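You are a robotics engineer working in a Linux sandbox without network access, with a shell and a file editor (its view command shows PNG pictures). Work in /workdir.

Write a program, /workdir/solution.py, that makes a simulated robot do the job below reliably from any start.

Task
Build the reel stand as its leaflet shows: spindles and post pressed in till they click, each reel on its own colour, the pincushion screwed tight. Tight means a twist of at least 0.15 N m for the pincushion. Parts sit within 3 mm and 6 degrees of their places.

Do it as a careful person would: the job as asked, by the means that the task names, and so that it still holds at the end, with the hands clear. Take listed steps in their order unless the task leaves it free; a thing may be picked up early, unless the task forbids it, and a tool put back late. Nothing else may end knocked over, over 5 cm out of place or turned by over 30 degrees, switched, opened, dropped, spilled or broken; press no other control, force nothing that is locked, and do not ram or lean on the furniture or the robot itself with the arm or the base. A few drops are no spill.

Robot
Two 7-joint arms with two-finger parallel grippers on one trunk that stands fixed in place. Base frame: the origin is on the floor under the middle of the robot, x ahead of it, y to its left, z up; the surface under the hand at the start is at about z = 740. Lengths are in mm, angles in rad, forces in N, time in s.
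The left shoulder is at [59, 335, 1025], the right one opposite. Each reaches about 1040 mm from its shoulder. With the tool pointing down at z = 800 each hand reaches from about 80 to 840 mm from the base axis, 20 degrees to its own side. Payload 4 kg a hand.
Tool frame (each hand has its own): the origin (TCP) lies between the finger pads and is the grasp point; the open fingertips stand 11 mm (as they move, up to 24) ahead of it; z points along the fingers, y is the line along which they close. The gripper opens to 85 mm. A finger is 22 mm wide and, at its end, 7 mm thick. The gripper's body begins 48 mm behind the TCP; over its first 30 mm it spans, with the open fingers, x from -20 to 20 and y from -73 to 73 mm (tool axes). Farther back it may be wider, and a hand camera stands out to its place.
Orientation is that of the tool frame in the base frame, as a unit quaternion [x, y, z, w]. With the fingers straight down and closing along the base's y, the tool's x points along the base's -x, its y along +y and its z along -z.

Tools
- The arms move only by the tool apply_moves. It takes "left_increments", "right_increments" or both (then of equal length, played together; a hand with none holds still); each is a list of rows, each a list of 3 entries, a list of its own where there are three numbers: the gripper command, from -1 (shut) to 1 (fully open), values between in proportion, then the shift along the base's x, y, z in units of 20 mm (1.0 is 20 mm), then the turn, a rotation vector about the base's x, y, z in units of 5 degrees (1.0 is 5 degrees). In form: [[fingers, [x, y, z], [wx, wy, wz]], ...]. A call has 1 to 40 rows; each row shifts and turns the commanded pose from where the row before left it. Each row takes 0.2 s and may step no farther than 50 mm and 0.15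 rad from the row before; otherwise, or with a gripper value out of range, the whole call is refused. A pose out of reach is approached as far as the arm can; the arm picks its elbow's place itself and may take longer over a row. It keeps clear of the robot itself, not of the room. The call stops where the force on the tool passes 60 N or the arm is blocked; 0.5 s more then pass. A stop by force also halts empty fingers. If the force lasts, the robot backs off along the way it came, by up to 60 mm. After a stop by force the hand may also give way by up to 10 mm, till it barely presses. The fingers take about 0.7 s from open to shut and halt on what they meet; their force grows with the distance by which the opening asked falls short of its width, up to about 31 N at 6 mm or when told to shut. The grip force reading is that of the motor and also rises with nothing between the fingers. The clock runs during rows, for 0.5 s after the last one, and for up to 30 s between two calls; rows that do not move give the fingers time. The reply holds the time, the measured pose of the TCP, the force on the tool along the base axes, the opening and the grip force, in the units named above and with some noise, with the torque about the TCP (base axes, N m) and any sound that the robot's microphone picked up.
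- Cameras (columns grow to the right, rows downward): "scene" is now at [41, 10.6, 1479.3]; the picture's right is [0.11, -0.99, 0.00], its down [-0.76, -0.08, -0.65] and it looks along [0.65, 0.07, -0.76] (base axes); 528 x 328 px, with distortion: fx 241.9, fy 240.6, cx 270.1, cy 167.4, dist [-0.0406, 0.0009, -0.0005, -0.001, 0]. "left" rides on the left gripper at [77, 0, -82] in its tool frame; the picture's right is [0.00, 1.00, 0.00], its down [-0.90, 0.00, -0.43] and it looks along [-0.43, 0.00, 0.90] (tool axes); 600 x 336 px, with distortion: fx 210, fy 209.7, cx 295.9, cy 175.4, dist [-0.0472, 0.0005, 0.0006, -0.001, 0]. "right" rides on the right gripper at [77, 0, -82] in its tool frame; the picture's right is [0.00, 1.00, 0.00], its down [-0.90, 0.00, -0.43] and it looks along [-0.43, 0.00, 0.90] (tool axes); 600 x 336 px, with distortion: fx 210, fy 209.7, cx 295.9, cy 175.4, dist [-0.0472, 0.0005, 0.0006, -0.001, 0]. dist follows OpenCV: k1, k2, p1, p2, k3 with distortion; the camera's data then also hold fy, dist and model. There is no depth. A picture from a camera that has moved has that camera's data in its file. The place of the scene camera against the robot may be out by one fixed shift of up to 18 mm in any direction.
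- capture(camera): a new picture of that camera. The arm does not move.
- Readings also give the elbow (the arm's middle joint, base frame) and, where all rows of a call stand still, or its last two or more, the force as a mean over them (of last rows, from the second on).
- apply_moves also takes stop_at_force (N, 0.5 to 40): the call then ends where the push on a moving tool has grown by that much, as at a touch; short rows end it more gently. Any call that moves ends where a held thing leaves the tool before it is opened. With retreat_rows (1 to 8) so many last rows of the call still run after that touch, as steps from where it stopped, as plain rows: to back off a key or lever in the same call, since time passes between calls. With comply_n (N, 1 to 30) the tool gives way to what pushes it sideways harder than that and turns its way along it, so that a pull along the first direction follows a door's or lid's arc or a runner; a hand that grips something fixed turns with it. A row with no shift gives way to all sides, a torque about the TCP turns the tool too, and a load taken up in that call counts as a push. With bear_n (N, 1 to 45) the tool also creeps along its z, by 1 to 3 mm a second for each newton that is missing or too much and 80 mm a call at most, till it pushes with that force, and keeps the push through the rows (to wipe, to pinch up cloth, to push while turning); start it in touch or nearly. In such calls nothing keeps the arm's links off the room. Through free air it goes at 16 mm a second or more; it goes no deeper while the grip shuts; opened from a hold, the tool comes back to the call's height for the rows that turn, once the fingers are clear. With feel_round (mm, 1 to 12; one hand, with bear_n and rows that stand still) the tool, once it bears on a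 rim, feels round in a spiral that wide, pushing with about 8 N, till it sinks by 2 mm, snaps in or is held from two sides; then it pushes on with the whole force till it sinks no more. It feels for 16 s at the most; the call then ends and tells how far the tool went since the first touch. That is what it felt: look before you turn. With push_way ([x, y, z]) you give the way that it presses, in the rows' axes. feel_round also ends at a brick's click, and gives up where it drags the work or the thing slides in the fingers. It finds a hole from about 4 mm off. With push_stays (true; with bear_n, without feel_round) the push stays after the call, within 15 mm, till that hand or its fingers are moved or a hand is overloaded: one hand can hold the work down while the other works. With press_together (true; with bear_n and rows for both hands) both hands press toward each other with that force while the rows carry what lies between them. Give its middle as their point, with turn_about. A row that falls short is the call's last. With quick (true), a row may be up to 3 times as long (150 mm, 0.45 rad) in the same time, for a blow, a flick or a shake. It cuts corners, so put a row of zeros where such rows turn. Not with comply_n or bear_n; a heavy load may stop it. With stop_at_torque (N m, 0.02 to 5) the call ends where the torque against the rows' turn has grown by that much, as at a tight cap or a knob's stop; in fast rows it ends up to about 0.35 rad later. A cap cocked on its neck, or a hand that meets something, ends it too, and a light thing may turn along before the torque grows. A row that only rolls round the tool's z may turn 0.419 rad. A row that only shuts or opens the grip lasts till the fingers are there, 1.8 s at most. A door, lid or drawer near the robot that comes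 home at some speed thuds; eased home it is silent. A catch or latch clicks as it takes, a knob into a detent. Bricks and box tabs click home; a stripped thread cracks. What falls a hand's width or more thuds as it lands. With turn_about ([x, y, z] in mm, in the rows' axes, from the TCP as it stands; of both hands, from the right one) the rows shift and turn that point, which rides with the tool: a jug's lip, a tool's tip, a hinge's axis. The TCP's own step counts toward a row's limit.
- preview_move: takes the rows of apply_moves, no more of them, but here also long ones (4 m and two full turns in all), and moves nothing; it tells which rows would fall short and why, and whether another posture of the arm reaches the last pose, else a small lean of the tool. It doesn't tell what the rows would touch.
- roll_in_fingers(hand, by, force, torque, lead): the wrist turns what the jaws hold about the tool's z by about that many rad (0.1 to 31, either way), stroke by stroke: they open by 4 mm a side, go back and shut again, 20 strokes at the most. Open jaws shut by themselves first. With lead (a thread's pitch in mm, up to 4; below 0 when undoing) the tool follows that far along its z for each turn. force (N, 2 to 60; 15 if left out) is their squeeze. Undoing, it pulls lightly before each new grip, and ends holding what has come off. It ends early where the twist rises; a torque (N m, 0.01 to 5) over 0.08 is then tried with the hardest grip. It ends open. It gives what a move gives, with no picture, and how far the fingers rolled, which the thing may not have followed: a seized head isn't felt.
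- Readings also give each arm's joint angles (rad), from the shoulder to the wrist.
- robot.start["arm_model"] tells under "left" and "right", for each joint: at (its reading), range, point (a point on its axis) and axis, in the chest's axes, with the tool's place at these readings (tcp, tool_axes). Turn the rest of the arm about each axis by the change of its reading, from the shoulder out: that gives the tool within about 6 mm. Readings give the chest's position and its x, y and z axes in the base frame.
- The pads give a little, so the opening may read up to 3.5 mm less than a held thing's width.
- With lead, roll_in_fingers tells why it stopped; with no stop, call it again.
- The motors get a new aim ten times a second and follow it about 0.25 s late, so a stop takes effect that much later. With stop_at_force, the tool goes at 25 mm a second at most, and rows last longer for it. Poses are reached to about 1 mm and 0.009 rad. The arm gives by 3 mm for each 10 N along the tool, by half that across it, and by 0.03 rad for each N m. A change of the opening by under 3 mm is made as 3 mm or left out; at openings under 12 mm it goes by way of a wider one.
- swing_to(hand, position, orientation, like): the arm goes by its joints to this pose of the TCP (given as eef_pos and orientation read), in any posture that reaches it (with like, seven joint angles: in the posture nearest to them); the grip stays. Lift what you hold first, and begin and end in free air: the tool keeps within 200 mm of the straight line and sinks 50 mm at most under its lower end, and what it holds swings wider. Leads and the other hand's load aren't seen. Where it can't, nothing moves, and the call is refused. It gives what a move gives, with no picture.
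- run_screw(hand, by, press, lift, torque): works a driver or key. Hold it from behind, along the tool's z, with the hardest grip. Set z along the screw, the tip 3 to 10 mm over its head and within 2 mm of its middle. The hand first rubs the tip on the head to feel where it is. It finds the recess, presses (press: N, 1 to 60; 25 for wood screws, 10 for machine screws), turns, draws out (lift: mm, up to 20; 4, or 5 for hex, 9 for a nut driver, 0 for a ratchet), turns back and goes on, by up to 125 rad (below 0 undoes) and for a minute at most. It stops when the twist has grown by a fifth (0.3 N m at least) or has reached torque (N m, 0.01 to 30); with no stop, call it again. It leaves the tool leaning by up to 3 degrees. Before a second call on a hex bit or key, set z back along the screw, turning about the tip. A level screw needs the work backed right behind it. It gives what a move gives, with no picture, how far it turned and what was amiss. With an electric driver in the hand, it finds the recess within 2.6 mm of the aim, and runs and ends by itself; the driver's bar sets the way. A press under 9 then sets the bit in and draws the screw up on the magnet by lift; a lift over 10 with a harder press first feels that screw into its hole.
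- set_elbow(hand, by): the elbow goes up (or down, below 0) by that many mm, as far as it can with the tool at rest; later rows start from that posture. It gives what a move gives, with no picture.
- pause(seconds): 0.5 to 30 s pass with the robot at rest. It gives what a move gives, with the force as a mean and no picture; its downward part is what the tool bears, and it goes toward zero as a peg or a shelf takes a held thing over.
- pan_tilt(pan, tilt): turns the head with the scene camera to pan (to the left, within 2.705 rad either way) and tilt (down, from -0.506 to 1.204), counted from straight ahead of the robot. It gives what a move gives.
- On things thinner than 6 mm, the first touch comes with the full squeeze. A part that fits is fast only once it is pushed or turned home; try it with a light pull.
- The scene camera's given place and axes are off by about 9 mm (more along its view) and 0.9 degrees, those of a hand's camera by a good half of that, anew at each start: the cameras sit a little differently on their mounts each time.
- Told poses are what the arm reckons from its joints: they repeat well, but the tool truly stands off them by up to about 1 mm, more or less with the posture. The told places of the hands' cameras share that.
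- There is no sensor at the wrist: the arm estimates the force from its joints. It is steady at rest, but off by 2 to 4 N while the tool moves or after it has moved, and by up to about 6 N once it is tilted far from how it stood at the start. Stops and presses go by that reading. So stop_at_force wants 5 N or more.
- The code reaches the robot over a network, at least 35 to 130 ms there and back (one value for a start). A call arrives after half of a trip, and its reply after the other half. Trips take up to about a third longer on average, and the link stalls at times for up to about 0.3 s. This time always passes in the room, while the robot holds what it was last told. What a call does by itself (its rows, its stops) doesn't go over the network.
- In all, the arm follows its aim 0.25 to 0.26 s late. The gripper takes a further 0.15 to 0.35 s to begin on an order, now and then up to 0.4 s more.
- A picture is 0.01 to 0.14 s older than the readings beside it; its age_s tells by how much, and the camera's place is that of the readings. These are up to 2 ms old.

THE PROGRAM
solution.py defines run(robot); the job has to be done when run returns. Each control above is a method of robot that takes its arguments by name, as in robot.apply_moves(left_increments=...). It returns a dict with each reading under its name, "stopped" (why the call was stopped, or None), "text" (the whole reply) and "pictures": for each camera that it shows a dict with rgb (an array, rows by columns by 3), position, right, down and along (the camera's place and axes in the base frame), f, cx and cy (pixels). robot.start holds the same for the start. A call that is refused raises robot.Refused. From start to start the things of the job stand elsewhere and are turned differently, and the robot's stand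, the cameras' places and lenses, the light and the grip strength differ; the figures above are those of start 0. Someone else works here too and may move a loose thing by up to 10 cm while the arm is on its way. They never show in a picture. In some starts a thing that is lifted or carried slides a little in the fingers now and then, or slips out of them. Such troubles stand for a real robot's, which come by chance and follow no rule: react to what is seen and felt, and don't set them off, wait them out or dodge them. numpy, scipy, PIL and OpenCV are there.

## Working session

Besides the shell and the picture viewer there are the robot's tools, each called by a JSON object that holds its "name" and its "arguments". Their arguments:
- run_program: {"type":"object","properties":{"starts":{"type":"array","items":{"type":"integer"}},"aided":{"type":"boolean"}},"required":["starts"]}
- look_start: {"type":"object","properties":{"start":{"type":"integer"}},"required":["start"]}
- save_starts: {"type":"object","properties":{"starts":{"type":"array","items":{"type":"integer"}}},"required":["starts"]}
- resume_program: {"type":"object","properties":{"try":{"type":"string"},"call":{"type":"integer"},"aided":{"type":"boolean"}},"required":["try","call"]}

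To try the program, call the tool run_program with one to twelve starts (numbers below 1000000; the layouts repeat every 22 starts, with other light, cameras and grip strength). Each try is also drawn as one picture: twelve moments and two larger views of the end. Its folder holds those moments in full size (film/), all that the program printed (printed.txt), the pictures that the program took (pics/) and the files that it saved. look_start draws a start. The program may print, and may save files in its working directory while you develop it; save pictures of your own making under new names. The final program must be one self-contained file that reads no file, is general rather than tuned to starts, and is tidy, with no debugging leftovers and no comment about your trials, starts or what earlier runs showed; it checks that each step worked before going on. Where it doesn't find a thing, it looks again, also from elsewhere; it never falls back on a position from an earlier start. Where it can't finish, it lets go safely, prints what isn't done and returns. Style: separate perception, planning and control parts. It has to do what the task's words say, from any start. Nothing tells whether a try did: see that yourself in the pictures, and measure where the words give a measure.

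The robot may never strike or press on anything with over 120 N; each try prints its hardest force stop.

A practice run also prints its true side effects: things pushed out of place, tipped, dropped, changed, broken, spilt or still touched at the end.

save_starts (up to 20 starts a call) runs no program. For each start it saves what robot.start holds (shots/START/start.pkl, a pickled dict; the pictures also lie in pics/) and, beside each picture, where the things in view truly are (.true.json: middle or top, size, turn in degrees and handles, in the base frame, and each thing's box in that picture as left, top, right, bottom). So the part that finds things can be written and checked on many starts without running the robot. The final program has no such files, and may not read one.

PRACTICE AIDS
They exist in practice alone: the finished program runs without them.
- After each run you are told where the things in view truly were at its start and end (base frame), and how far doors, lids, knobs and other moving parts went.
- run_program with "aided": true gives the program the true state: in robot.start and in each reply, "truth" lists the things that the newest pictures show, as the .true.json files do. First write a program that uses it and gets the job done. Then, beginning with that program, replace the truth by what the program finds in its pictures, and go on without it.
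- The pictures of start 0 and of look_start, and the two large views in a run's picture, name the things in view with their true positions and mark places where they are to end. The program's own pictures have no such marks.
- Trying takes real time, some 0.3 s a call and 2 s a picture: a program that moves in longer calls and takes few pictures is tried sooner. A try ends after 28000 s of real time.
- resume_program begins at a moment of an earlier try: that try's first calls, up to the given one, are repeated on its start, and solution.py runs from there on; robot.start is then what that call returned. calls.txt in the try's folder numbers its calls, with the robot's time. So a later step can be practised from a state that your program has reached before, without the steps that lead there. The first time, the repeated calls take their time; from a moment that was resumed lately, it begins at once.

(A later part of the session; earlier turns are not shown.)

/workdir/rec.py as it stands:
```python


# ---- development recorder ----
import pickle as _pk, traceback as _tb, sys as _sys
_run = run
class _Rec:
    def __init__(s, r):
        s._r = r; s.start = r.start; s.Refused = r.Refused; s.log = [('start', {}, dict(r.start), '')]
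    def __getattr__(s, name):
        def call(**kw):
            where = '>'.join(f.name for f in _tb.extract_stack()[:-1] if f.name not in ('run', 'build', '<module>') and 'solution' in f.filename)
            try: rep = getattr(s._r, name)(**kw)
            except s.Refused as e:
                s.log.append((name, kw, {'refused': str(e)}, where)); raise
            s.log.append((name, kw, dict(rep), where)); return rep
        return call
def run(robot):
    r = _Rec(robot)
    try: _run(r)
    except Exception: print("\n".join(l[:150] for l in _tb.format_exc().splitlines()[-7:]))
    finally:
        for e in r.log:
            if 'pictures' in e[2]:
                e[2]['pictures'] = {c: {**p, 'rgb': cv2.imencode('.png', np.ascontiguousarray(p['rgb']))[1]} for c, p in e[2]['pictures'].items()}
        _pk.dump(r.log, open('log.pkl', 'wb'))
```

```bash
cd /workdir && ls && wc -l src/* && cat build.sh && cat src/g_job.py
```

```text
build.sh
cal0_left.npy
cal0_right.npy
cal1.py
calobs.pkl
dev.py
drops.py
e1.py
e2.py
e3.py
e4.py
e5.py
e6.py
ed.py
explore.py
lg.py
m2.py
m3.py
mont.py
mounts.pkl
o1.txt
o2.txt
peek.py
pics
rec.py
replay.py
resume.py
runs
shots
show.py
solution.py
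src
src_v1
start0
strips.npy
t1.py
t10.py
t11.py
t12.py
t13.py
t14.py
t15.py
t16.py
t17.py
t18.py
t19.py
t2.py
t20.py
t21.py
t22.py
t23.py
t24.py
t25.py
t26.py
t27.py
t28.py
t29.py
t3.py
t30.py
t31.py
t32.py
t33.py
t34.py
t35.py
t36.py
t37.py
t38.py
t4.py
t5.py
t6.py
t7.py
t8.py
t9.py
tt.py
v
vis.py
x1.py
x2.py
x3.py
x4.py
x5.py
x6.py
  240 src/a_model.py
  268 src/b_view.py
  139 src/c_find.py
  357 src/d_parts.py
  223 src/e_plan.py
   96 src/e_up.py
  158 src/f_arm.py
  495 src/g_job.py
 1976 total
#!/bin/bash
# build.sh [final|bare] [extra.py]
cd /workdir; cat src/[a-z]_*.py > solution.py
if [ "$1" = final ]; then sed -i '/# DEBUG$/d' solution.py; elif [ "$1" != bare ]; then [ -n "$1" ] && cat $1 >> solution.py; cat rec.py >> solution.py; fi
python -c "import solution" && wc -l solution.py
# ======================================================================================
# Control: the job
# ======================================================================================

SEARCH_ORDER = ("disc", "cushion", "reel", "bobbin", "post")
ENGAGED = {"spindle": BASE_TOP - HOLE_FLOOR, "reel": HOLE_FLOOR + SPINDLE_LENGTH - BASE_TOP,
           "post": TENON_TOP - BASE_TOP, "disc": POST_NECK - POST_SHOULDER,
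           "bobbin": DISC_HEIGHT - DISC_PLATE, "cushion": THREAD_LENGTH}
PUSH_FITS = {"spindle": (18, 30), "post": (22,)}
LOOSE_FITS = ("reel", "disc", "bobbin")
STEP = 14.0
STROKE = 6 * STEP
TIGHT = 0.3
NUDGES = [(0, 0), (0, 0), (-3, 0), (3, 0)]
SHIFTS = (0, 0, -60, 60, 0, -30, 30)
PECKS = [(0, 0), (-3, 0), (3, 0), (0, -3), (0, 3), (-6, 0), (6, 0)]


class Builder:
    def __init__(self, robot):
        self.robot = robot
        self.arms = {side: Arm(robot, side) for side in ("left", "right")}
        self.arm = self.arms["left"]
        self.base = self.rack = self.table = self.hues = self.origin = None
        self.loose, self.slots, self.twists = [], [], []
        self.failed_rightings = 0

    @property
    def mounted(self):
        return [slot.part for slot in self.slots if slot.part]

    @property
    def things(self):
        return [thing for thing in [self.base, self.rack] + self.loose + self.mounted if thing]

    @property
    def reaches(self):
        return {side: arm.reach for side, arm in self.arms.items()}

    def missing(self, kind):
        return [slot for slot in self.slots if slot.kind == kind and not slot.part]

    # ---- getting about -----------------------------------------------------------------

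    def travel(self, arm, goal):
        """Goes up, across over everything on the way, and down to the goal."""
        if (is_askew(arm.pose) or is_askew(goal)) and (goal.rot * arm.pose.rot.inv()).magnitude() > 0.3:
            self.travel(arm, arm.reach.aloft(arm.pose.rot))
            arm.swing(arm.reach.aloft(goal.rot))
        height = safe_height(arm.pose.pos, goal.pos, max(arm.hang(), arm.hang(goal)), self.things)
        arm.rise(height)
        over = goal.shifted(max(0, height - goal.pos[2]) * UP)
        try:
            arm.move(over)
        except Trouble:
            if arm.stopped or (arm.held and not arm.holds()):
                raise
            aside = 70 * UP - 60 * heading(arm.reach.bearing(arm.pose.pos))
            arm.move(arm.pose.shifted(aside))
            arm.swing(over.shifted(aside))
            arm.move(over)
        arm.move(goal, pace=25)

    def look_from(self, arm, goal):
        height = safe_height(goal.pos, goal.pos, arm.hang(goal), self.things)
        self.travel(arm, goal.shifted(max(0, height - goal.pos[2]) * UP))
        return arm.look()

    def park(self, arm):
        if not arm.parked:
            self.travel(arm, Pose(np.array([540, arm.sign * 440, TABLE_Z + 250]), hand_turn(0, 15)))
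            arm.parked = True

    def use(self, side):
        """Gives one arm the room, with the other out of its way."""
        self.park(self.arms["right" if side == "left" else "left"])
        self.arm = self.arms[side]
        return self.arm

    # ---- looking round -----------------------------------------------------------------

    def sweep_views(self, arm, shift=0.0):
        """Pictures of the arm's half of the table from three places."""
        arm.rise(TABLE_Z + 200)
        arm.ask_opening(85)
        return [self.look_from(arm, Pose(np.array([x - abs(shift), arm.sign * y + shift, TABLE_Z + 245]),
                                         hand_turn(arm.sign * yaw, 25)))
                for x, y, yaw in ((610, 350, 0), (710, 320, 0), (640, 160, -15))]

    def base_views(self, arm, base, yaws):
        bearing = arm.reach.bearing(base.pos)
        return [self.look_from(arm, viewpoint(base(BASE_TOP * UP), bearing + yaw, 30, 290)) for yaw in yaws]

    def calibrated_views(self, arm):
        """Sets the mount of the arm's camera; gives the views taken for that and the base's pose."""
        views = []
        for shift, yaws in ((0, (-35, 35)), (-70, (-20, 20)), (70, (-50, 0))):
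            views += self.sweep_views(arm, shift)
            base = spot_base(views)
            if base is not None:
                views += self.base_views(arm, base, yaws)
                arm.mount, base, error = calibrate(views, base)
                if error < 0.3:
                    return views, base
        raise Trouble(f"the {arm.side} camera doesn't find the base")

    def survey(self):
        for arm in self.arms.values():
            arm.swing(Pose(np.array([610, arm.sign * 350, TABLE_Z + 245]), hand_turn(0, 25)))
        views, _ = self.calibrated_views(self.arms["right"])
        more, base = self.calibrated_views(self.use("left"))
        views += more
        self.base = Thing("base", align_with_tenon(views, base))
        self.slots = list_slots(self.base)
        self.table = find_table(views, self.base.pose)
        self.hues = thread_hues(views, self.base.pose)
        self.take_stock(views)

    def take_stock(self, views, lost=None):
        """Finds all that is still to be mounted, with a thorough search for the lost kind."""
        self.loose = []
        self.rack = find_rack(views) or self.rack
        for kind in SEARCH_ORDER:
            if self.missing(kind):
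                self.loose += find_things(views, kind, len(self.missing(kind)), self.table, self.things, kind == lost)
        if self.rack:
            self.loose += find_spindles(views, self.rack, len(self.missing("spindle")), self.table,
                                        self.things, lost == "spindle")
        reels = [thing for thing in self.loose if thing.kind == "reel"]
        if reels:
            free = {slot.ring: self.hues[slot.ring] for slot in self.missing("reel")}
            name_reels(views, reels, free, self.things)

    def look_again(self, kind, shift):
        """Looks over the whole table anew, for things that aren't where they were."""
        views = []
        for side in sorted(self.arms, key=lambda side: side != self.arm.side):
            views += self.sweep_views(self.use(side), shift)
        self.seek_stand(nearest_views(views, self.base.top, 2))
        self.take_stock(views, kind)

    def seek_stand(self, views):
        pose, met = find_stand(views, self.base, self.mounted)
        if met > SURE:
            self.move_stand(pose)

    def track_stand(self, view, turns=(0,)):
        """Brings the poses of the base and of all on it up to date; tells whether the view shows it."""
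        held = [Thing(self.arm.held.kind, view.tool * self.arm.held.pose)] if self.arm.held else []
        pose, met = fit_stand([view], self.base, self.mounted, self.loose + held, turns)
        if met > SURE:
            self.move_stand(pose)
        return met > SURE

    def move_stand(self, pose):
        change = pose * self.base.pose.inv()
        for thing in [self.base] + self.mounted:
            thing.pose = change * thing.pose

    # ---- taking a thing ----------------------------------------------------------------

    def confirm(self, arm, thing, reach):
        """Measures a thing from close by, and tells how far it stands from where it was thought."""
        view, before = arm.look(), thing.top
        if thing.kind == "spindle" and not thing.lies:
            pose, met = settle_spindle(view, thing, reach)
        else:
            pose, met = settle([view], thing, reach, self.things)
        if met < (0.3 if thing.kind == "post" else SURE):
            raise Trouble(f"the {thing.kind} isn't where it was")
        thing.pose = pose
        return np.linalg.norm(thing.top - before)

    def seize(self, arm, thing, grasp, width, opening):
        """Comes down over a thing and grips it; grasp gives the tool's pose for where it is by now."""
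        above = max(thing.top[2] + 14 - (grasp().pos[2] - arm.hang(grasp())), 30) * UP
        arm.ask_opening(opening)
        self.travel(arm, grasp().shifted(above))
        self.confirm(arm, thing, 9)
        arm.move(grasp().shifted(above), within=1.5)
        for pace, radius in ((5, 0), (3, 0), (3, 2), (3, 3)):
            if arm.off(grasp()) > 2.5:
                if radius:
                    arm.wiggle(radius)
                arm.feel_to(grasp(), pace)
        if arm.pose.pos[2] - grasp().pos[2] > 2.5:
            raise Trouble(f"the fingers met something beside the {thing.kind}")
        if not thing.lies and self.confirm(arm, thing, 4) > 3:
            raise Trouble(f"the {thing.kind} has moved")
        arm.move(grasp(), within=1.5)
        arm.grip(thing, width)
        self.loose.remove(thing)

    def take(self, thing, slot):
        grip = GRIPS[thing.kind]
        plan = plan_transfer(self.reaches, thing, slot.seat, self.things, self.table,
                             STROKE / 2 if thing.kind == "cushion" else 0)
        if plan is None:
            raise Trouble(f"no arm reaches the {thing.kind}")
        arm = self.use(plan.side)
        pads = plan.hold.inv()(PAD_MIDDLE)[2]

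        def grasp():
            yaw = plan.yaw + (wrap(thing.pose.yaw - plan.yaw, 90) if thing.kind in SYMMETRY else 0)
            return upright(thing.pose(pads * UP) - pads * UP, yaw) * plan.hold.inv()

        self.seize(arm, thing, grasp, grip.width, grip.opening)
        arm.held.pose = centred_hold(arm.pose, thing.pose, pads)
        self.origin = upright(thing.pose.pos, (arm.pose * arm.held.pose).yaw)
        arm.rise(arm.pose.pos[2] + 26, pace=9)
        return arm

    def set_down(self, arm, place):
        """Lowers the held thing to a place, feeling for the hole in the rack, and lets go."""
        tool = place * arm.held.pose.inv()
        self.travel(arm, tool.shifted(36 * UP))
        for peck in PECKS if arm.held.kind == "spindle" else PECKS[:1]:
            arm.rise(tool.pos[2] + 30, pace=10)
            arm.move(tool.shifted(turn(tool.yaw).apply([*peck, 30])), pace=10, within=1)
            arm.feel_down(tool.pos[2] - 2, 2)
            print(len(self.robot.log), "set down", arm.held.kind, peck, round(arm.pose.pos[2] - tool.pos[2], 1))  # DEBUG
            if arm.pose.pos[2] - tool.pos[2] < 14:
                break
        arm.release()
        arm.rise(arm.pose.pos[2] + 60, pace=10)

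    def inspect(self, thing):
        """Measures a fallen thing from close by; tells whether it is really there."""
        arm = self.use("left" if thing.middle[1] > 0 else "right")
        bearing = arm.reach.bearing(thing.middle)
        views = [self.look_from(arm, viewpoint(thing.middle, bearing + yaw, 25, 150)) for yaw in (-30, 0, 30)]
        thing.pose, met = settle(views, thing, 12, self.things, 10)
        print(len(self.robot.log), "inspect", thing.kind, thing.middle.round(), round(met, 2))  # DEBUG
        if thing.kind == "spindle":
            thing.pose = dome_first(views, thing, self.base.pose.pos - self.rack.pose.pos)
        return met > SURE

    def stand_up(self, thing):
        """Stands a fallen thing up again, if need be after laying it in a better place."""
        if not self.inspect(thing):
            self.loose.remove(thing)
            return
        for _ in range(2):
            plans = plan_righting(self.reaches, thing, self.things, self.table) if thing.lies else []
            if not plans:
                return
            plan = plans[self.failed_rightings % len(plans)]
            print(len(self.robot.log), "right", thing.kind, thing.middle.round(), plan.side, round(plan.cost, 1), "lean", round((plan.start * plan.grasp).tilt - 180), plan.width, "to", plan.goal.pos.round(), round(plan.goal.tilt))  # DEBUG
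            arm, hold, thing.pose = self.use(plan.side), plan.grasp.inv(), plan.start
            self.failed_rightings += 1
            self.seize(arm, thing, lambda: thing.pose * plan.grasp, plan.width, plan.opening)
            arm.held.pose = hold.shifted((arm.held.middle - replace(thing, pose=hold).middle) * [1, 0, 1])
            self.origin, thing.pose = arm.pose * arm.held.pose, plan.goal
            arm.rise(arm.pose.pos[2] + 26, pace=9)
            self.set_down(arm, plan.goal)
            self.loose.append(thing)
            self.failed_rightings = 0

    # ---- putting it on the stand -------------------------------------------------------

    def gauge(self, arm):
        """Touches the base's top with the held spindle's foot, to learn how far it has slid."""
        level = self.base.pose.pos[2] + BASE_TOP - 0.5
        arm.feel_down(arm.pose.pos[2] - (arm.pose * arm.held.pose).pos[2] + level - 12, 1.5)
        foot = arm.pose * arm.held.pose
        print(len(self.robot.log), "gauged", round(level - foot.pos[2], 1))  # DEBUG
        arm.held.pose = arm.pose.inv() * foot.shifted((level - foot.pos[2]) * UP)

    def aim(self, arm, slot, yaw, in_doubt):
        """Looks at the held thing and its seat from just above; gives the tool's seated pose."""
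        part = arm.held

        def seated():
            turned = wrap(slot.seat.yaw - yaw, 90) if part.kind in SYMMETRY else 0
            return upright(slot.seat.pos, yaw + turned) * part.pose.inv()

        lift = ENGAGED[part.kind] + 30
        back = -16 * heading(yaw) if part.kind == "spindle" else 0
        ungauged = part.kind == "spindle"
        for _ in range(3):
            self.travel(arm, seated().shifted(lift * UP + back))
            view = arm.look()
            hold, met = fit_held(view, part.kind, part.pose)
            slid = np.linalg.norm(hold.pos - part.pose.pos) > 2.5
            print(f"{len(self.robot.log) - 1} {part.kind} {met:.2f}", np.round(turn(-view.tool.yaw).apply((view.tool * hold).pos - (view.tool * part.pose).pos), 1)) if met < 0.5 or slid else 0  # DEBUG
            if not self.track_stand(view):
                self.seek_stand(self.base_views(arm, self.base.pose, (0,)))
            elif ungauged and (slid or in_doubt):
                self.gauge(arm)
                ungauged = False
            else:
                break
        else:
            raise Trouble("the stand isn't where it was")
        if met > 0.3:
            part.pose = hold
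        if part.kind == "bobbin":
            disc = slot.carrier.part
            pose, met = settle([view], disc, 2, self.things + [Thing("bobbin", view.tool * part.pose)])
            if met > SURE:
                disc.pose = pose
        return seated()

    @staticmethod
    def catch_thread(arm):
        """Gives the held cushion a short turn under a light push; tells whether the thread took."""
        start, axis = arm.pose, (arm.pose * arm.held.pose).pos
        arm.follow(*(start.turned(turn(-angle), axis).shifted(-3 * UP) for angle in range(0, 31, 5)),
                   bearing=True)
        arm.ease()
        if arm.is_held_down():
            return True
        arm.move(start)
        return False

    def start_on_seat(self, arm, slot, yaw):
        """Brings the held thing onto its peg or into its hole; gives the tool's seated pose."""
        depth, clicks = ENGAGED[slot.kind], arm.clicks
        for attempt, nudge in enumerate(NUDGES):
            seated = self.aim(arm, slot, yaw, attempt == 1).shifted(turn(yaw).apply([*nudge, 0]))
            arm.move(seated.shifted((depth + (20 if slot.kind == "disc" else 10)) * UP), pace=10, within=1.5)
            for radius in (0, 1.5, 2.5):
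                if radius:
                    print(f"{len(self.robot.log)} wiggle {slot.kind} {radius} at {arm.pose.pos[2] - seated.pos[2] - depth:.1f}") if radius > 2 else 0  # DEBUG
                    arm.wiggle(radius)
                arm.feel_to(seated.shifted((depth - 12) * UP), 1.5)
                inside = seated.pos[2] + depth - arm.pose.pos[2] > 7 or arm.clicks > clicks
                if self.catch_thread(arm) if slot.kind == "cushion" else inside:
                    return seated
            arm.rise(seated.pos[2] + depth + 12, pace=10)
        raise Trouble(f"the {slot.kind} doesn't go onto its seat")

    @staticmethod
    def slide_home(arm, seated):
        """Lowers the held thing along its peg."""
        arm.feel_down(seated.pos[2] - 1, 4)
        if arm.pose.pos[2] - seated.pos[2] > 3:
            print("high", arm.held.kind, round(arm.pose.pos[2] - seated.pos[2], 1))  # DEBUG
            arm.wiggle(1.5)
            arm.feel_down(seated.pos[2] - 1, 4)

    def sits(self, arm, part):
        """Looks whether a part is where it was left, and measures it."""
        for yaw in (None, -25, 25):
            view = arm.look() if yaw is None else \
                self.look_from(arm, viewpoint(part.top, arm.reach.bearing(part.top) + yaw, 25, 170))
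            self.track_stand(view)
            pose, met = settle([view], part, 3, self.things)
            if met > SURE and np.linalg.norm(pose.pos - part.pose.pos) < 2.5:
                part.pose = pose
                return True
            print(len(self.robot.log) - 1, "doubt", part.kind, np.round(pose.pos - part.pose.pos, 1), round(met, 2))  # DEBUG
        return False

    def insert(self, arm, slot):
        """Brings the held thing onto its seat and as far home as the fingers can."""
        part, clicks = arm.held, arm.clicks
        sweep = 15 if part.kind == "cushion" else 0
        _, yaw = best_stance(arm.reach, part.kind, slot.seat, part.pose, self.things, self.table, 60, sweep)
        seated = self.start_on_seat(arm, slot, yaw + sweep)
        for force in PUSH_FITS.get(part.kind, ()):
            if arm.clicks == clicks:
                arm.feel_down(min(seated.pos[2], arm.pose.pos[2]) - force / SPRING, 2, force)
        if part.kind in LOOSE_FITS:
            self.slide_home(arm, seated)

    def put(self, arm, slot):
        """Mounts the held thing and looks whether it sits, also if it has slipped out right over its seat."""
        part, clicks = arm.held, arm.clicks
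        try:
            self.insert(arm, slot)
        except Trouble:
            if arm.holds() or np.linalg.norm(((arm.pose * part.pose).pos - slot.seat.pos)[:2]) > 5:
                raise
        arm.release()
        part.pose = slot.seat.shifted((part.kind == "cushion") * THREAD_LENGTH * UP)
        arm.rise(part.top[2] + arm.hang() + 35, pace=15)
        clicked = part.kind in PUSH_FITS and arm.clicks > clicks
        slot.part, slot.home = part, clicked or part.kind in LOOSE_FITS
        if not self.sits(arm, part) and not clicked:
            slot.part, slot.home = None, False
            raise Trouble(f"the {part.kind} isn't on its seat")

    # ---- making it fast ----------------------------------------------------------------

    def press_on_top(self, part):
        """Presses a push fit home with shut fingers; tells whether it clicked."""
        arm, clicks = self.arm, self.arm.clicks
        tool = pressing_pose(arm.reach, part.top)
        arm.set_opening(0)
        if np.linalg.norm(arm.pose.pos[:2] - tool.pos[:2]) > 50:
            self.look_from(arm, viewpoint(part.top, arm.reach.bearing(part.top), 25, 170))
        arm.move(tool.shifted(20 * UP), pace=15)
        for force in (28, 42):
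            if arm.clicks == clicks:
                arm.feel_to(tool.shifted(-(force / SPRING + 3) * UP), 2, force)
        arm.move(tool.shifted(35 * UP), pace=15)
        arm.set_opening(60)
        print(len(self.robot.log), "pressed on", part.kind, arm.clicks > clicks)  # DEBUG
        self.sits(arm, part)
        return arm.clicks > clicks

    def tighten(self, slot):
        """Turns the cushion down its thread, stroke by stroke; tells whether it came tight.

        The hand bears down meanwhile, so that the stand doesn't turn along. The twist is read after
        each step of a stroke and set against what the arm has read while the cushion ran freely.
        """
        arm, part, twists = self.arm, slot.part, self.twists
        hold, yaw = screwing_stance(arm.reach, part, self.things, self.table, STROKE / 2)
        arm.ask_opening(GRIPS["cushion"].opening)

        def tools(push=0.0):
            left = max(THREAD_LENGTH - len(twists) * STEP / 360 * THREAD_LEAD, 0)
            return [upright(slot.seat.pos + (left - push / SPRING) * UP, yaw + STROKE / 2 - angle) * hold.inv()
                    for angle in np.arange(0, STROKE + 1, STEP)]

        self.travel(arm, tools()[0].shifted(45 * UP))
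        arm.feel_to(tools()[0], 5)
        while len(twists) * STEP < 9 * 360:
            arm.grip(part, GRIPS["cushion"].width)
            first, *steps = tools(push=10)
            arm.follow(first, pace=5, bearing=True)
            for tool in steps:
                arm.follow(tool, bearing=True)
                twists.append(arm.twist)
                if len(twists) * STEP > 5.5 * 360 and np.mean(twists[-2:]) - np.median(twists) > TIGHT:
                    print(len(self.robot.log), "tight", len(twists) * STEP, np.round(twists[-5:] - np.median(twists), 2), round(np.max(np.convolve(twists[:-6] - np.median(twists), [0.5, 0.5])), 2))  # DEBUG
                    arm.ease()
                    arm.release()
                    return True
            arm.ease()
            arm.release()
            arm.follow(*tools()[-2::-1])
        return False

    # ---- the whole job -----------------------------------------------------------------

    def let_go(self):
        """Frees the hand: a loose thing goes back to its place or else straight down, a mounted one stays."""
        arm = self.arm
        with suppress(Trouble):
            if arm.held and arm.holds() and not (arm.held.kind == "cushion" and arm.is_held_down()):
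                try:
                    self.set_down(arm, self.origin)
                except Trouble:
                    if arm.held and arm.holds():
                        arm.feel_down(TABLE_Z, 4)
        if arm.held:
            arm.release()

    def fill(self, slot):
        lost = False
        for attempt, shift in enumerate(SHIFTS):
            try:
                if lost:
                    self.let_go()
                    self.look_again(slot.kind, shift)
                    lost = False
                for thing in [thing for thing in self.loose if thing.lies]:
                    self.stand_up(thing)
                if not slot.part:
                    self.put(self.take(choose(self.loose, slot, attempt), slot), slot)
                if not slot.home:
                    slot.home = self.tighten(slot) if slot.kind == "cushion" else self.press_on_top(slot.part)
                if slot.home:
                    return
            except (Trouble, self.robot.Refused) as trouble:
                print(f"Looking again: {trouble}")
                print("  at", len(self.robot.log))  # DEBUG
                lost = True
        raise Trouble(f"the {slot.kind} couldn't be fitted")

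    def build(self):
        self.survey()
        for slot in self.slots:
            self.fill(slot)

    def withdraw(self):
        for step in [self.let_go] + [partial(self.park, arm) for arm in self.arms.values()]:
            try:
                step()
            except (Trouble, self.robot.Refused) as trouble:
                print(f"While withdrawing: {trouble}")


def run(robot):
    builder = Builder(robot)
    try:
        builder.build()
    except (Trouble, robot.Refused) as trouble:
        left = Counter(slot.kind for slot in builder.slots if not slot.home)
        print(f"Stopped: {trouble}. Not done:", ", ".join(f"{n} x {kind}" for kind, n in left.items()) or "all")
    finally:
        builder.withdraw()
```

```bash
cd /workdir && cat src/a_model.py src/f_arm.py
```

```text
"""Builds the reel stand: spindles, reels, post, bobbin disc, bobbins, pincushion.

Lengths are in mm and angles in degrees unless a name says otherwise. The file has four parts:
the shapes of things and hands, perception, planning and control.
"""
from collections import Counter
from contextlib import suppress
from copy import copy
from dataclasses import dataclass, field, replace
from functools import cache, cached_property, partial
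from itertools import product
from operator import itemgetter

import cv2
import numpy as np
from scipy import ndimage
from scipy.optimize import least_squares, linear_sum_assignment
from scipy.spatial.transform import Rotation

# ======================================================================================
# Shapes
# ======================================================================================

UP = np.array([0.0, 0.0, 1.0])
TABLE_Z = 740.0
BASE_TOP = 22.0
TENON_TOP = 37.0
HOLE_FLOOR = 8.5
HOLE_CIRCLE = 78.0
PIN_CIRCLE = 38.0
RACK_TOP = 26.0
RACK_FLOOR = 6.0
RACK_PITCH = 40.0
SPINDLE_LENGTH = 75.0
REEL_HEIGHT = 46.0
FLANGE = 4.0
POST_SHOULDER = 95.0
POST_NECK = 115.0
POST_HEIGHT = 129.0
DISC_PLATE = 8.0
DISC_HEIGHT = 23.5
BOBBIN_HEIGHT = 11.5
CUSHION_RIM = 25.0
CUSHION_HEIGHT = 41.0
CUSHION_SEAT = 118.3
THREAD_LENGTH = 7.5
THREAD_LEAD = 1.25


def heading(angle):
    """Level unit vector(s) at that angle from the x axis."""
    angle = np.radians(angle)
    return np.stack([np.cos(angle), np.sin(angle), np.zeros_like(angle)], -1)


def turn(angle):
    return Rotation.from_euler("z", angle, degrees=True)


def tipping(axis):
    """The shortest turn that brings the vertical onto an axis."""
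    normal = np.cross(UP, axis)
    sine = np.linalg.norm(normal)
    return Rotation.from_rotvec(normal / (sine + 1e-12) * np.arctan2(sine, axis[2]))


def wrap(angle, period=360.0):
    return (angle + period / 2) % period - period / 2


@dataclass(frozen=True)
class Pose:
    pos: np.ndarray
    rot: Rotation = field(default_factory=Rotation.identity)

    def __call__(self, points):
        return np.asarray(points, float) @ self.rot.as_matrix().T + self.pos

    def __mul__(self, other):
        return Pose(self(other.pos), self.rot * other.rot)

    def inv(self):
        return Pose(-self.rot.inv().apply(self.pos), self.rot.inv())

    def shifted(self, by):
        return Pose(self.pos + by, self.rot)

    def turned(self, rot, about):
        return Pose(about + rot.apply(self.pos - about), rot * self.rot)

    @property
    def yaw(self):
        x_axis = self.rot.apply([1, 0, 0])
        return np.degrees(np.arctan2(x_axis[1], x_axis[0]))

    @property
    def tilt(self):
        return np.degrees(np.arccos(np.clip(self.rot.apply(UP)[2], -1, 1)))


def upright(pos, yaw=0.0):
    return Pose(np.array(pos, float), turn(yaw))


@dataclass(frozen=True)
class Solid:
    """An upright cylinder (one half width) or box (two) in a thing's own frame."""
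    half: tuple
    low: float
    high: float
    at: tuple = (0.0, 0.0)

    def distance(self, points):
        flat = np.abs(points[..., :2] - self.at)
        if len(self.half) == 1:
            flat = np.linalg.norm(flat, axis=-1, keepdims=True)
        height = np.maximum(self.low - points[..., 2:], points[..., 2:] - self.high)
        out = np.concatenate([flat - self.half, height], -1)
        return np.linalg.norm(np.maximum(out, 0), axis=-1) + np.minimum(out.max(-1), 0)

    def cuts(self, points, eye):
        """Which lines of sight from the points to an eye pass through the solid."""
        middle = np.array([*self.at, (self.low + self.high) / 2])
        half = np.array([self.half[0], self.half[-1], (self.high - self.low) / 2]) - 0.15
        start, sight = points - middle, eye - points + 1e-9
        ends = np.stack([(-half - start) / sight, (half - start) / sight])
        enter = np.maximum(ends.min(0).max(-1), 1.5 / np.linalg.norm(sight, axis=-1))
        leave = np.minimum(ends.max(0).min(-1), 1)
        if len(self.half) == 2:
            return enter < leave
        start, sight = start[:, :2], sight[:, :2]
        closest = np.clip(-(start * sight).sum(1) / (sight * sight).sum(1), enter, leave)
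        return (enter < leave) & (np.linalg.norm(start + closest[:, None] * sight, axis=1) < half[0])


PINS = PIN_CIRCLE * heading(np.arange(4) * 90.0)
HOLES = HOLE_CIRCLE * heading(np.arange(6) * 60.0)
SOLIDS = {
    "base": [Solid((105,), 0, BASE_TOP), Solid((8, 8), BASE_TOP, TENON_TOP)],
    "rack": [Solid((122, 20), 0, RACK_TOP)],
    "spindle": [Solid((4,), 1, SPINDLE_LENGTH - 4), Solid((0.5,), 0, SPINDLE_LENGTH)],
    "reel": [Solid((18,), 0, FLANGE), Solid((16.5,), FLANGE, REEL_HEIGHT - FLANGE),
             Solid((18,), REEL_HEIGHT - FLANGE, REEL_HEIGHT)],
    "post": [Solid((14, 14), 0, POST_SHOULDER), Solid((8, 8), POST_SHOULDER, POST_NECK - 1.5),
             Solid((3.8,), POST_NECK - 1.5, POST_HEIGHT)],
    "disc": [Solid((52,), 0, DISC_PLATE), Solid((14, 14), DISC_PLATE, DISC_HEIGHT)]
            + [Solid((2.5,), DISC_PLATE, DISC_HEIGHT, tuple(pin[:2])) for pin in PINS],
    "bobbin": [Solid((10.5,), 0, BOBBIN_HEIGHT)],
    "cushion": [Solid((22,), 0, CUSHION_RIM), Solid((18,), CUSHION_RIM, 34),
                Solid((12,), 34, CUSHION_HEIGHT)],
}


@dataclass(eq=False)
class Thing:
    """A part; the origin of its pose is the middle of its foot. A reel knows its ring's number."""
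    kind: str
    pose: Pose
    ring: int = -1

    def distance(self, points):
        local = self.pose.inv()(points)
        return np.min([solid.distance(local) for solid in SOLIDS[self.kind]], 0)

    def hides(self, points, eye):
        inverse = self.pose.inv()
        points, eye = inverse(points), inverse(eye)
        return np.any([solid.cuts(points, eye) for solid in SOLIDS[self.kind]], 0)

    @property
    def height(self):
        return max(solid.high for solid in SOLIDS[self.kind])

    @property
    def radius(self):
        return np.linalg.norm(SOLIDS[self.kind][0].half)

    @property
    def lies(self):
        return self.pose.tilt > 45

    @property
    def middle(self):
        return self.pose(self.height / 2 * UP)

    @property
    def top(self):
        return self.middle + self.radius * UP if self.lies else self.pose(self.height * UP)


def lying(kind, place, yaw):
    """A thing on its side, with its middle over a place and its top toward yaw."""
    thing = Thing(kind, Pose(place, turn(yaw) * Rotation.from_euler("y", 90, degrees=True)))
    thing.pose = thing.pose.shifted(place - thing.middle + SOLIDS[kind][0].half[0] * UP)
    return thing


PAD_MIDDLE = np.array([0.0, 0.0, 5.5])
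CAMERA_PLACE = np.array([77.0, 0.0, -82.0])
CAMERA_AXIS = np.array([-0.43, 0.0, 0.9])


def finger_advance(opening):
    """How far the fingers stand ahead of their fully open place."""
    return min(13.3, np.sqrt(57.15 ** 2 - (opening / 2 - 4.9) ** 2) - 43.05)


def fingertips(opening):
    """The two corners of the pads' front edge, seen along the line on which they close."""
    return np.array([[x, 0, 11 + finger_advance(opening)] for x in (-11, 11)])


def block(front, back, steps):
    """Points filling a block between two faces (half width in x, least y, most y, z)."""
    u, v, w = np.meshgrid(np.linspace(-1, 1, steps[0]), np.linspace(0, 1, steps[1]),
                          np.linspace(0, 1, steps[2]))
    half, y0, y1, z = (np.outer(1 - w.ravel(), front) + np.outer(w.ravel(), back)).T
    return np.stack([u.ravel() * half, y0 + v.ravel() * (y1 - y0), z], -1)


def finger_blocks(opening):
    """The links of both fingers as clouds of points in the tool frame."""
    y, z = opening / 2, finger_advance(opening)
    links = [block((11, y, y + 7.5, z + 11), (11, y, y + 7.5, z - 27), (5, 2, 7)),
             block((8, y + 7, y + 13, z + 1), (8, y + 7, y + 15, z - 22), (3, 2, 4)),
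             block((14, y + 1, y + 16, z - 26), (14, y + 1, y + 32, z - 42), (4, 4, 3)),
             block((20, y + 1, y + 14, z - 30), (20, 7, 22, -80), (5, 3, 7)),
             block((14, y + 14, y + 32, z - 36), (14, 48, 72, -85), (4, 3, 6))]
    return [link * [1, side, 1] for link in links for side in (1, -1)]


@cache
def hand_points(opening):
    """Fingers, palm, wrist and camera as one cloud of points in the tool frame."""
    palm = block((20, -40, 40, -50), (38, -45, 45, -90), (5, 7, 4))
    wrist = block((42, -42, 42, -90), (50, -50, 50, -320), (5, 5, 10))
    camera = block((18, -25, 25, -72), (18, -25, 25, -110), (3, 4, 3)) + [80, 0, 0]
    return np.vstack(finger_blocks(opening) + [palm, wrist, camera])


# ======================================================================================
# Control: one arm
# ======================================================================================

POSTURE = [0.0, 0.5, 0.0, 1.8, 0.0, 0.45]
TOUCH = 6.0
SPRING = 1.15


class Arm:
    def __init__(self, robot, side):
        self.robot, self.side = robot, side
        self.sign = 1 if side == "left" else -1
        self.mount = np.zeros(6)
        self.fingers = 1.0
        self.held, self.width, self.ajar = None, 0.0, 85.0
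        self.parked = False
        self.clicks = 0
        self.read(robot.start)
        self.aim = self.pose
        model = robot.start["arm_model"][side]
        joints = np.array(model["point"], float)
        shoulder = robot.start["chest position"] + joints[1] @ np.array(robot.start["chest axes"])
        links = np.linalg.norm(np.diff([*joints[1:6:2], model["tcp"]], axis=0), axis=1)
        self.reach = Reach(shoulder, links[0] + links[1], links[2])

    def read(self, reply):
        self.pose = Pose(np.array(reply[f"{self.side}_eef_pos"], float),
                         Rotation.from_quat(reply[f"{self.side}_orientation"]))
        self.opening = float(np.clip(reply[f"{self.side}_gripper_width"], 0, 85))
        self.twist = reply[f"{self.side}_torque"][2]
        self.stopped = reply["stopped"]
        self.fell_short = "out of reach" in reply["text"]
        self.listen(reply)

    def listen(self, reply):
        self.clicks += any(sound in str(reply.get("heard")) for sound in ("snap", "click"))

    def look(self):
        reply = self.robot.capture(camera=self.side)
        self.listen(reply)
        return View(reply["pictures"][self.side], self.pose, self.opening, self.mount)

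    def follow(self, *poses, pace=40.0, bearing=False, **options):
        """Goes through the poses, pace mm a row at most, and makes sure that a held thing came along.

        Rows count from the commanded pose, which lies off the measured one while the arm is
        bearing on something.
        """
        rows = []
        for start, goal in zip((self.aim,) + poses, poses):
            shift, swing = goal.pos - start.pos, np.degrees((goal.rot * start.rot.inv()).as_rotvec())
            count = int(np.ceil(max(np.linalg.norm(shift) / pace, np.linalg.norm(swing) / 8, 1)))
            rows += [[self.fingers, (shift / count / 20).tolist(), (swing / count / 5).tolist()]] * count
        for first in range(0, len(rows), 40):
            self.read(self.robot.apply_moves(**{f"{self.side}_increments": rows[first:first + 40]},
                                             **options))
            if self.stopped or self.fell_short:
                break
        bearing = bearing and not (self.stopped or self.fell_short) and self.off(poses[-1]) > 1.8
        self.aim, self.parked = poses[-1] if bearing else self.pose, False
        if self.held and not self.holds():
            raise Trouble(f"the {self.held.kind} has left the fingers")

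    def holds(self):
        return abs(self.opening - self.width) < 4

    def off(self, goal):
        """How far the tool is from a pose, counting a degree as a millimetre."""
        return max(np.linalg.norm(goal.pos - self.pose.pos),
                   np.degrees((goal.rot * self.pose.rot.inv()).magnitude()))

    def move(self, goal, pace=40.0, within=3.0):
        """Goes straight to a pose through free air."""
        for _ in range(3):
            if self.off(goal) < min(within, 1.0):
                break
            self.follow(goal, pace=pace)
            if self.stopped:
                raise Trouble(f"the {self.side} arm was stopped: {self.stopped}")
            if self.off(goal) < within:
                break
        if self.off(goal) > 3.0:
            raise Trouble(f"the {self.side} arm fell short by {self.off(goal):.0f} mm")

    def swing(self, goal):
        """Goes to a pose by the joints, which also gives the arm its usual posture."""
        for roll in (0.0, 2.8, -2.8):
            with suppress(self.robot.Refused):
                self.read(self.robot.swing_to(hand=self.side, position=goal.pos.tolist(),
                                              orientation=goal.rot.as_quat().tolist(), like=POSTURE + [roll]))
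                self.aim, self.parked = self.pose, False
                return
        raise Trouble(f"the {self.side} arm finds no way to swing")

    def feel_to(self, goal, pace, force=TOUCH):
        """Goes straight toward a pose till the push grows by force, and eases off there."""
        self.follow(goal, pace=pace, bearing=True, stop_at_force=force)
        self.ease()

    def feel_down(self, height, pace, force=TOUCH):
        self.feel_to(self.pose.shifted((height - self.pose.pos[2]) * UP), pace, force)

    def ease(self):
        if self.aim is not self.pose:
            self.follow(self.pose)

    def wiggle(self, radius):
        """Bears down lightly and goes once round a small circle, so that a part slips off a rim."""
        down = self.pose.shifted(-4.5 * UP)
        ways = heading(self.pose.yaw + np.arange(180, 571, 30.0))
        self.follow(down, *(down.shifted(radius * way) for way in ways), down, bearing=True)
        self.ease()

    def is_held_down(self):
        """Tries with a light pull whether the held thing is fast."""
        start = self.pose
        self.follow(start.shifted(5 * UP), pace=3, bearing=True)
        fast = self.pose.pos[2] - start.pos[2] < 2.8
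        self.follow(start)
        return fast

    def rise(self, height, pace=30.0):
        """Goes straight up to that height, or as near to it as the arm reaches."""
        for up in np.arange(height - self.pose.pos[2], 1, -10):
            if self.reach.margin(self.pose.shifted(up * UP)) > -10:
                self.move(self.pose.shifted(up * UP), pace)
                break

    def hang(self, tool=None):
        """How far the fingers and what they hold reach below the tool's origin."""
        tool = tool or self.pose
        below = tool.pos[2] - tool(hand_points(0))[:, 2].min()
        return max(below, tool.pos[2] - (tool * self.held.pose).pos[2] + 8) if self.held else below

    def ask_opening(self, opening):
        """Sets the opening that the fingers take during the next move."""
        self.held = None
        self.fingers = float(np.clip(opening / 42.5 - 1, -1, 1))

    def set_opening(self, opening):
        self.ask_opening(opening)
        self.follow(self.pose)

    def grip(self, thing, width):
        """Shuts the fingers on a thing of that width."""
        self.width, self.ajar = width, (self.fingers + 1) * 42.5
        self.set_opening(0)
        if not self.holds():
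            self.release()
            raise Trouble(f"the fingers missed the {thing.kind}")
        self.held = replace(thing, pose=self.pose.inv() * thing.pose)

    def release(self):
        """Opens the fingers as far as they were before the grip."""
        self.set_opening(self.ajar)
```

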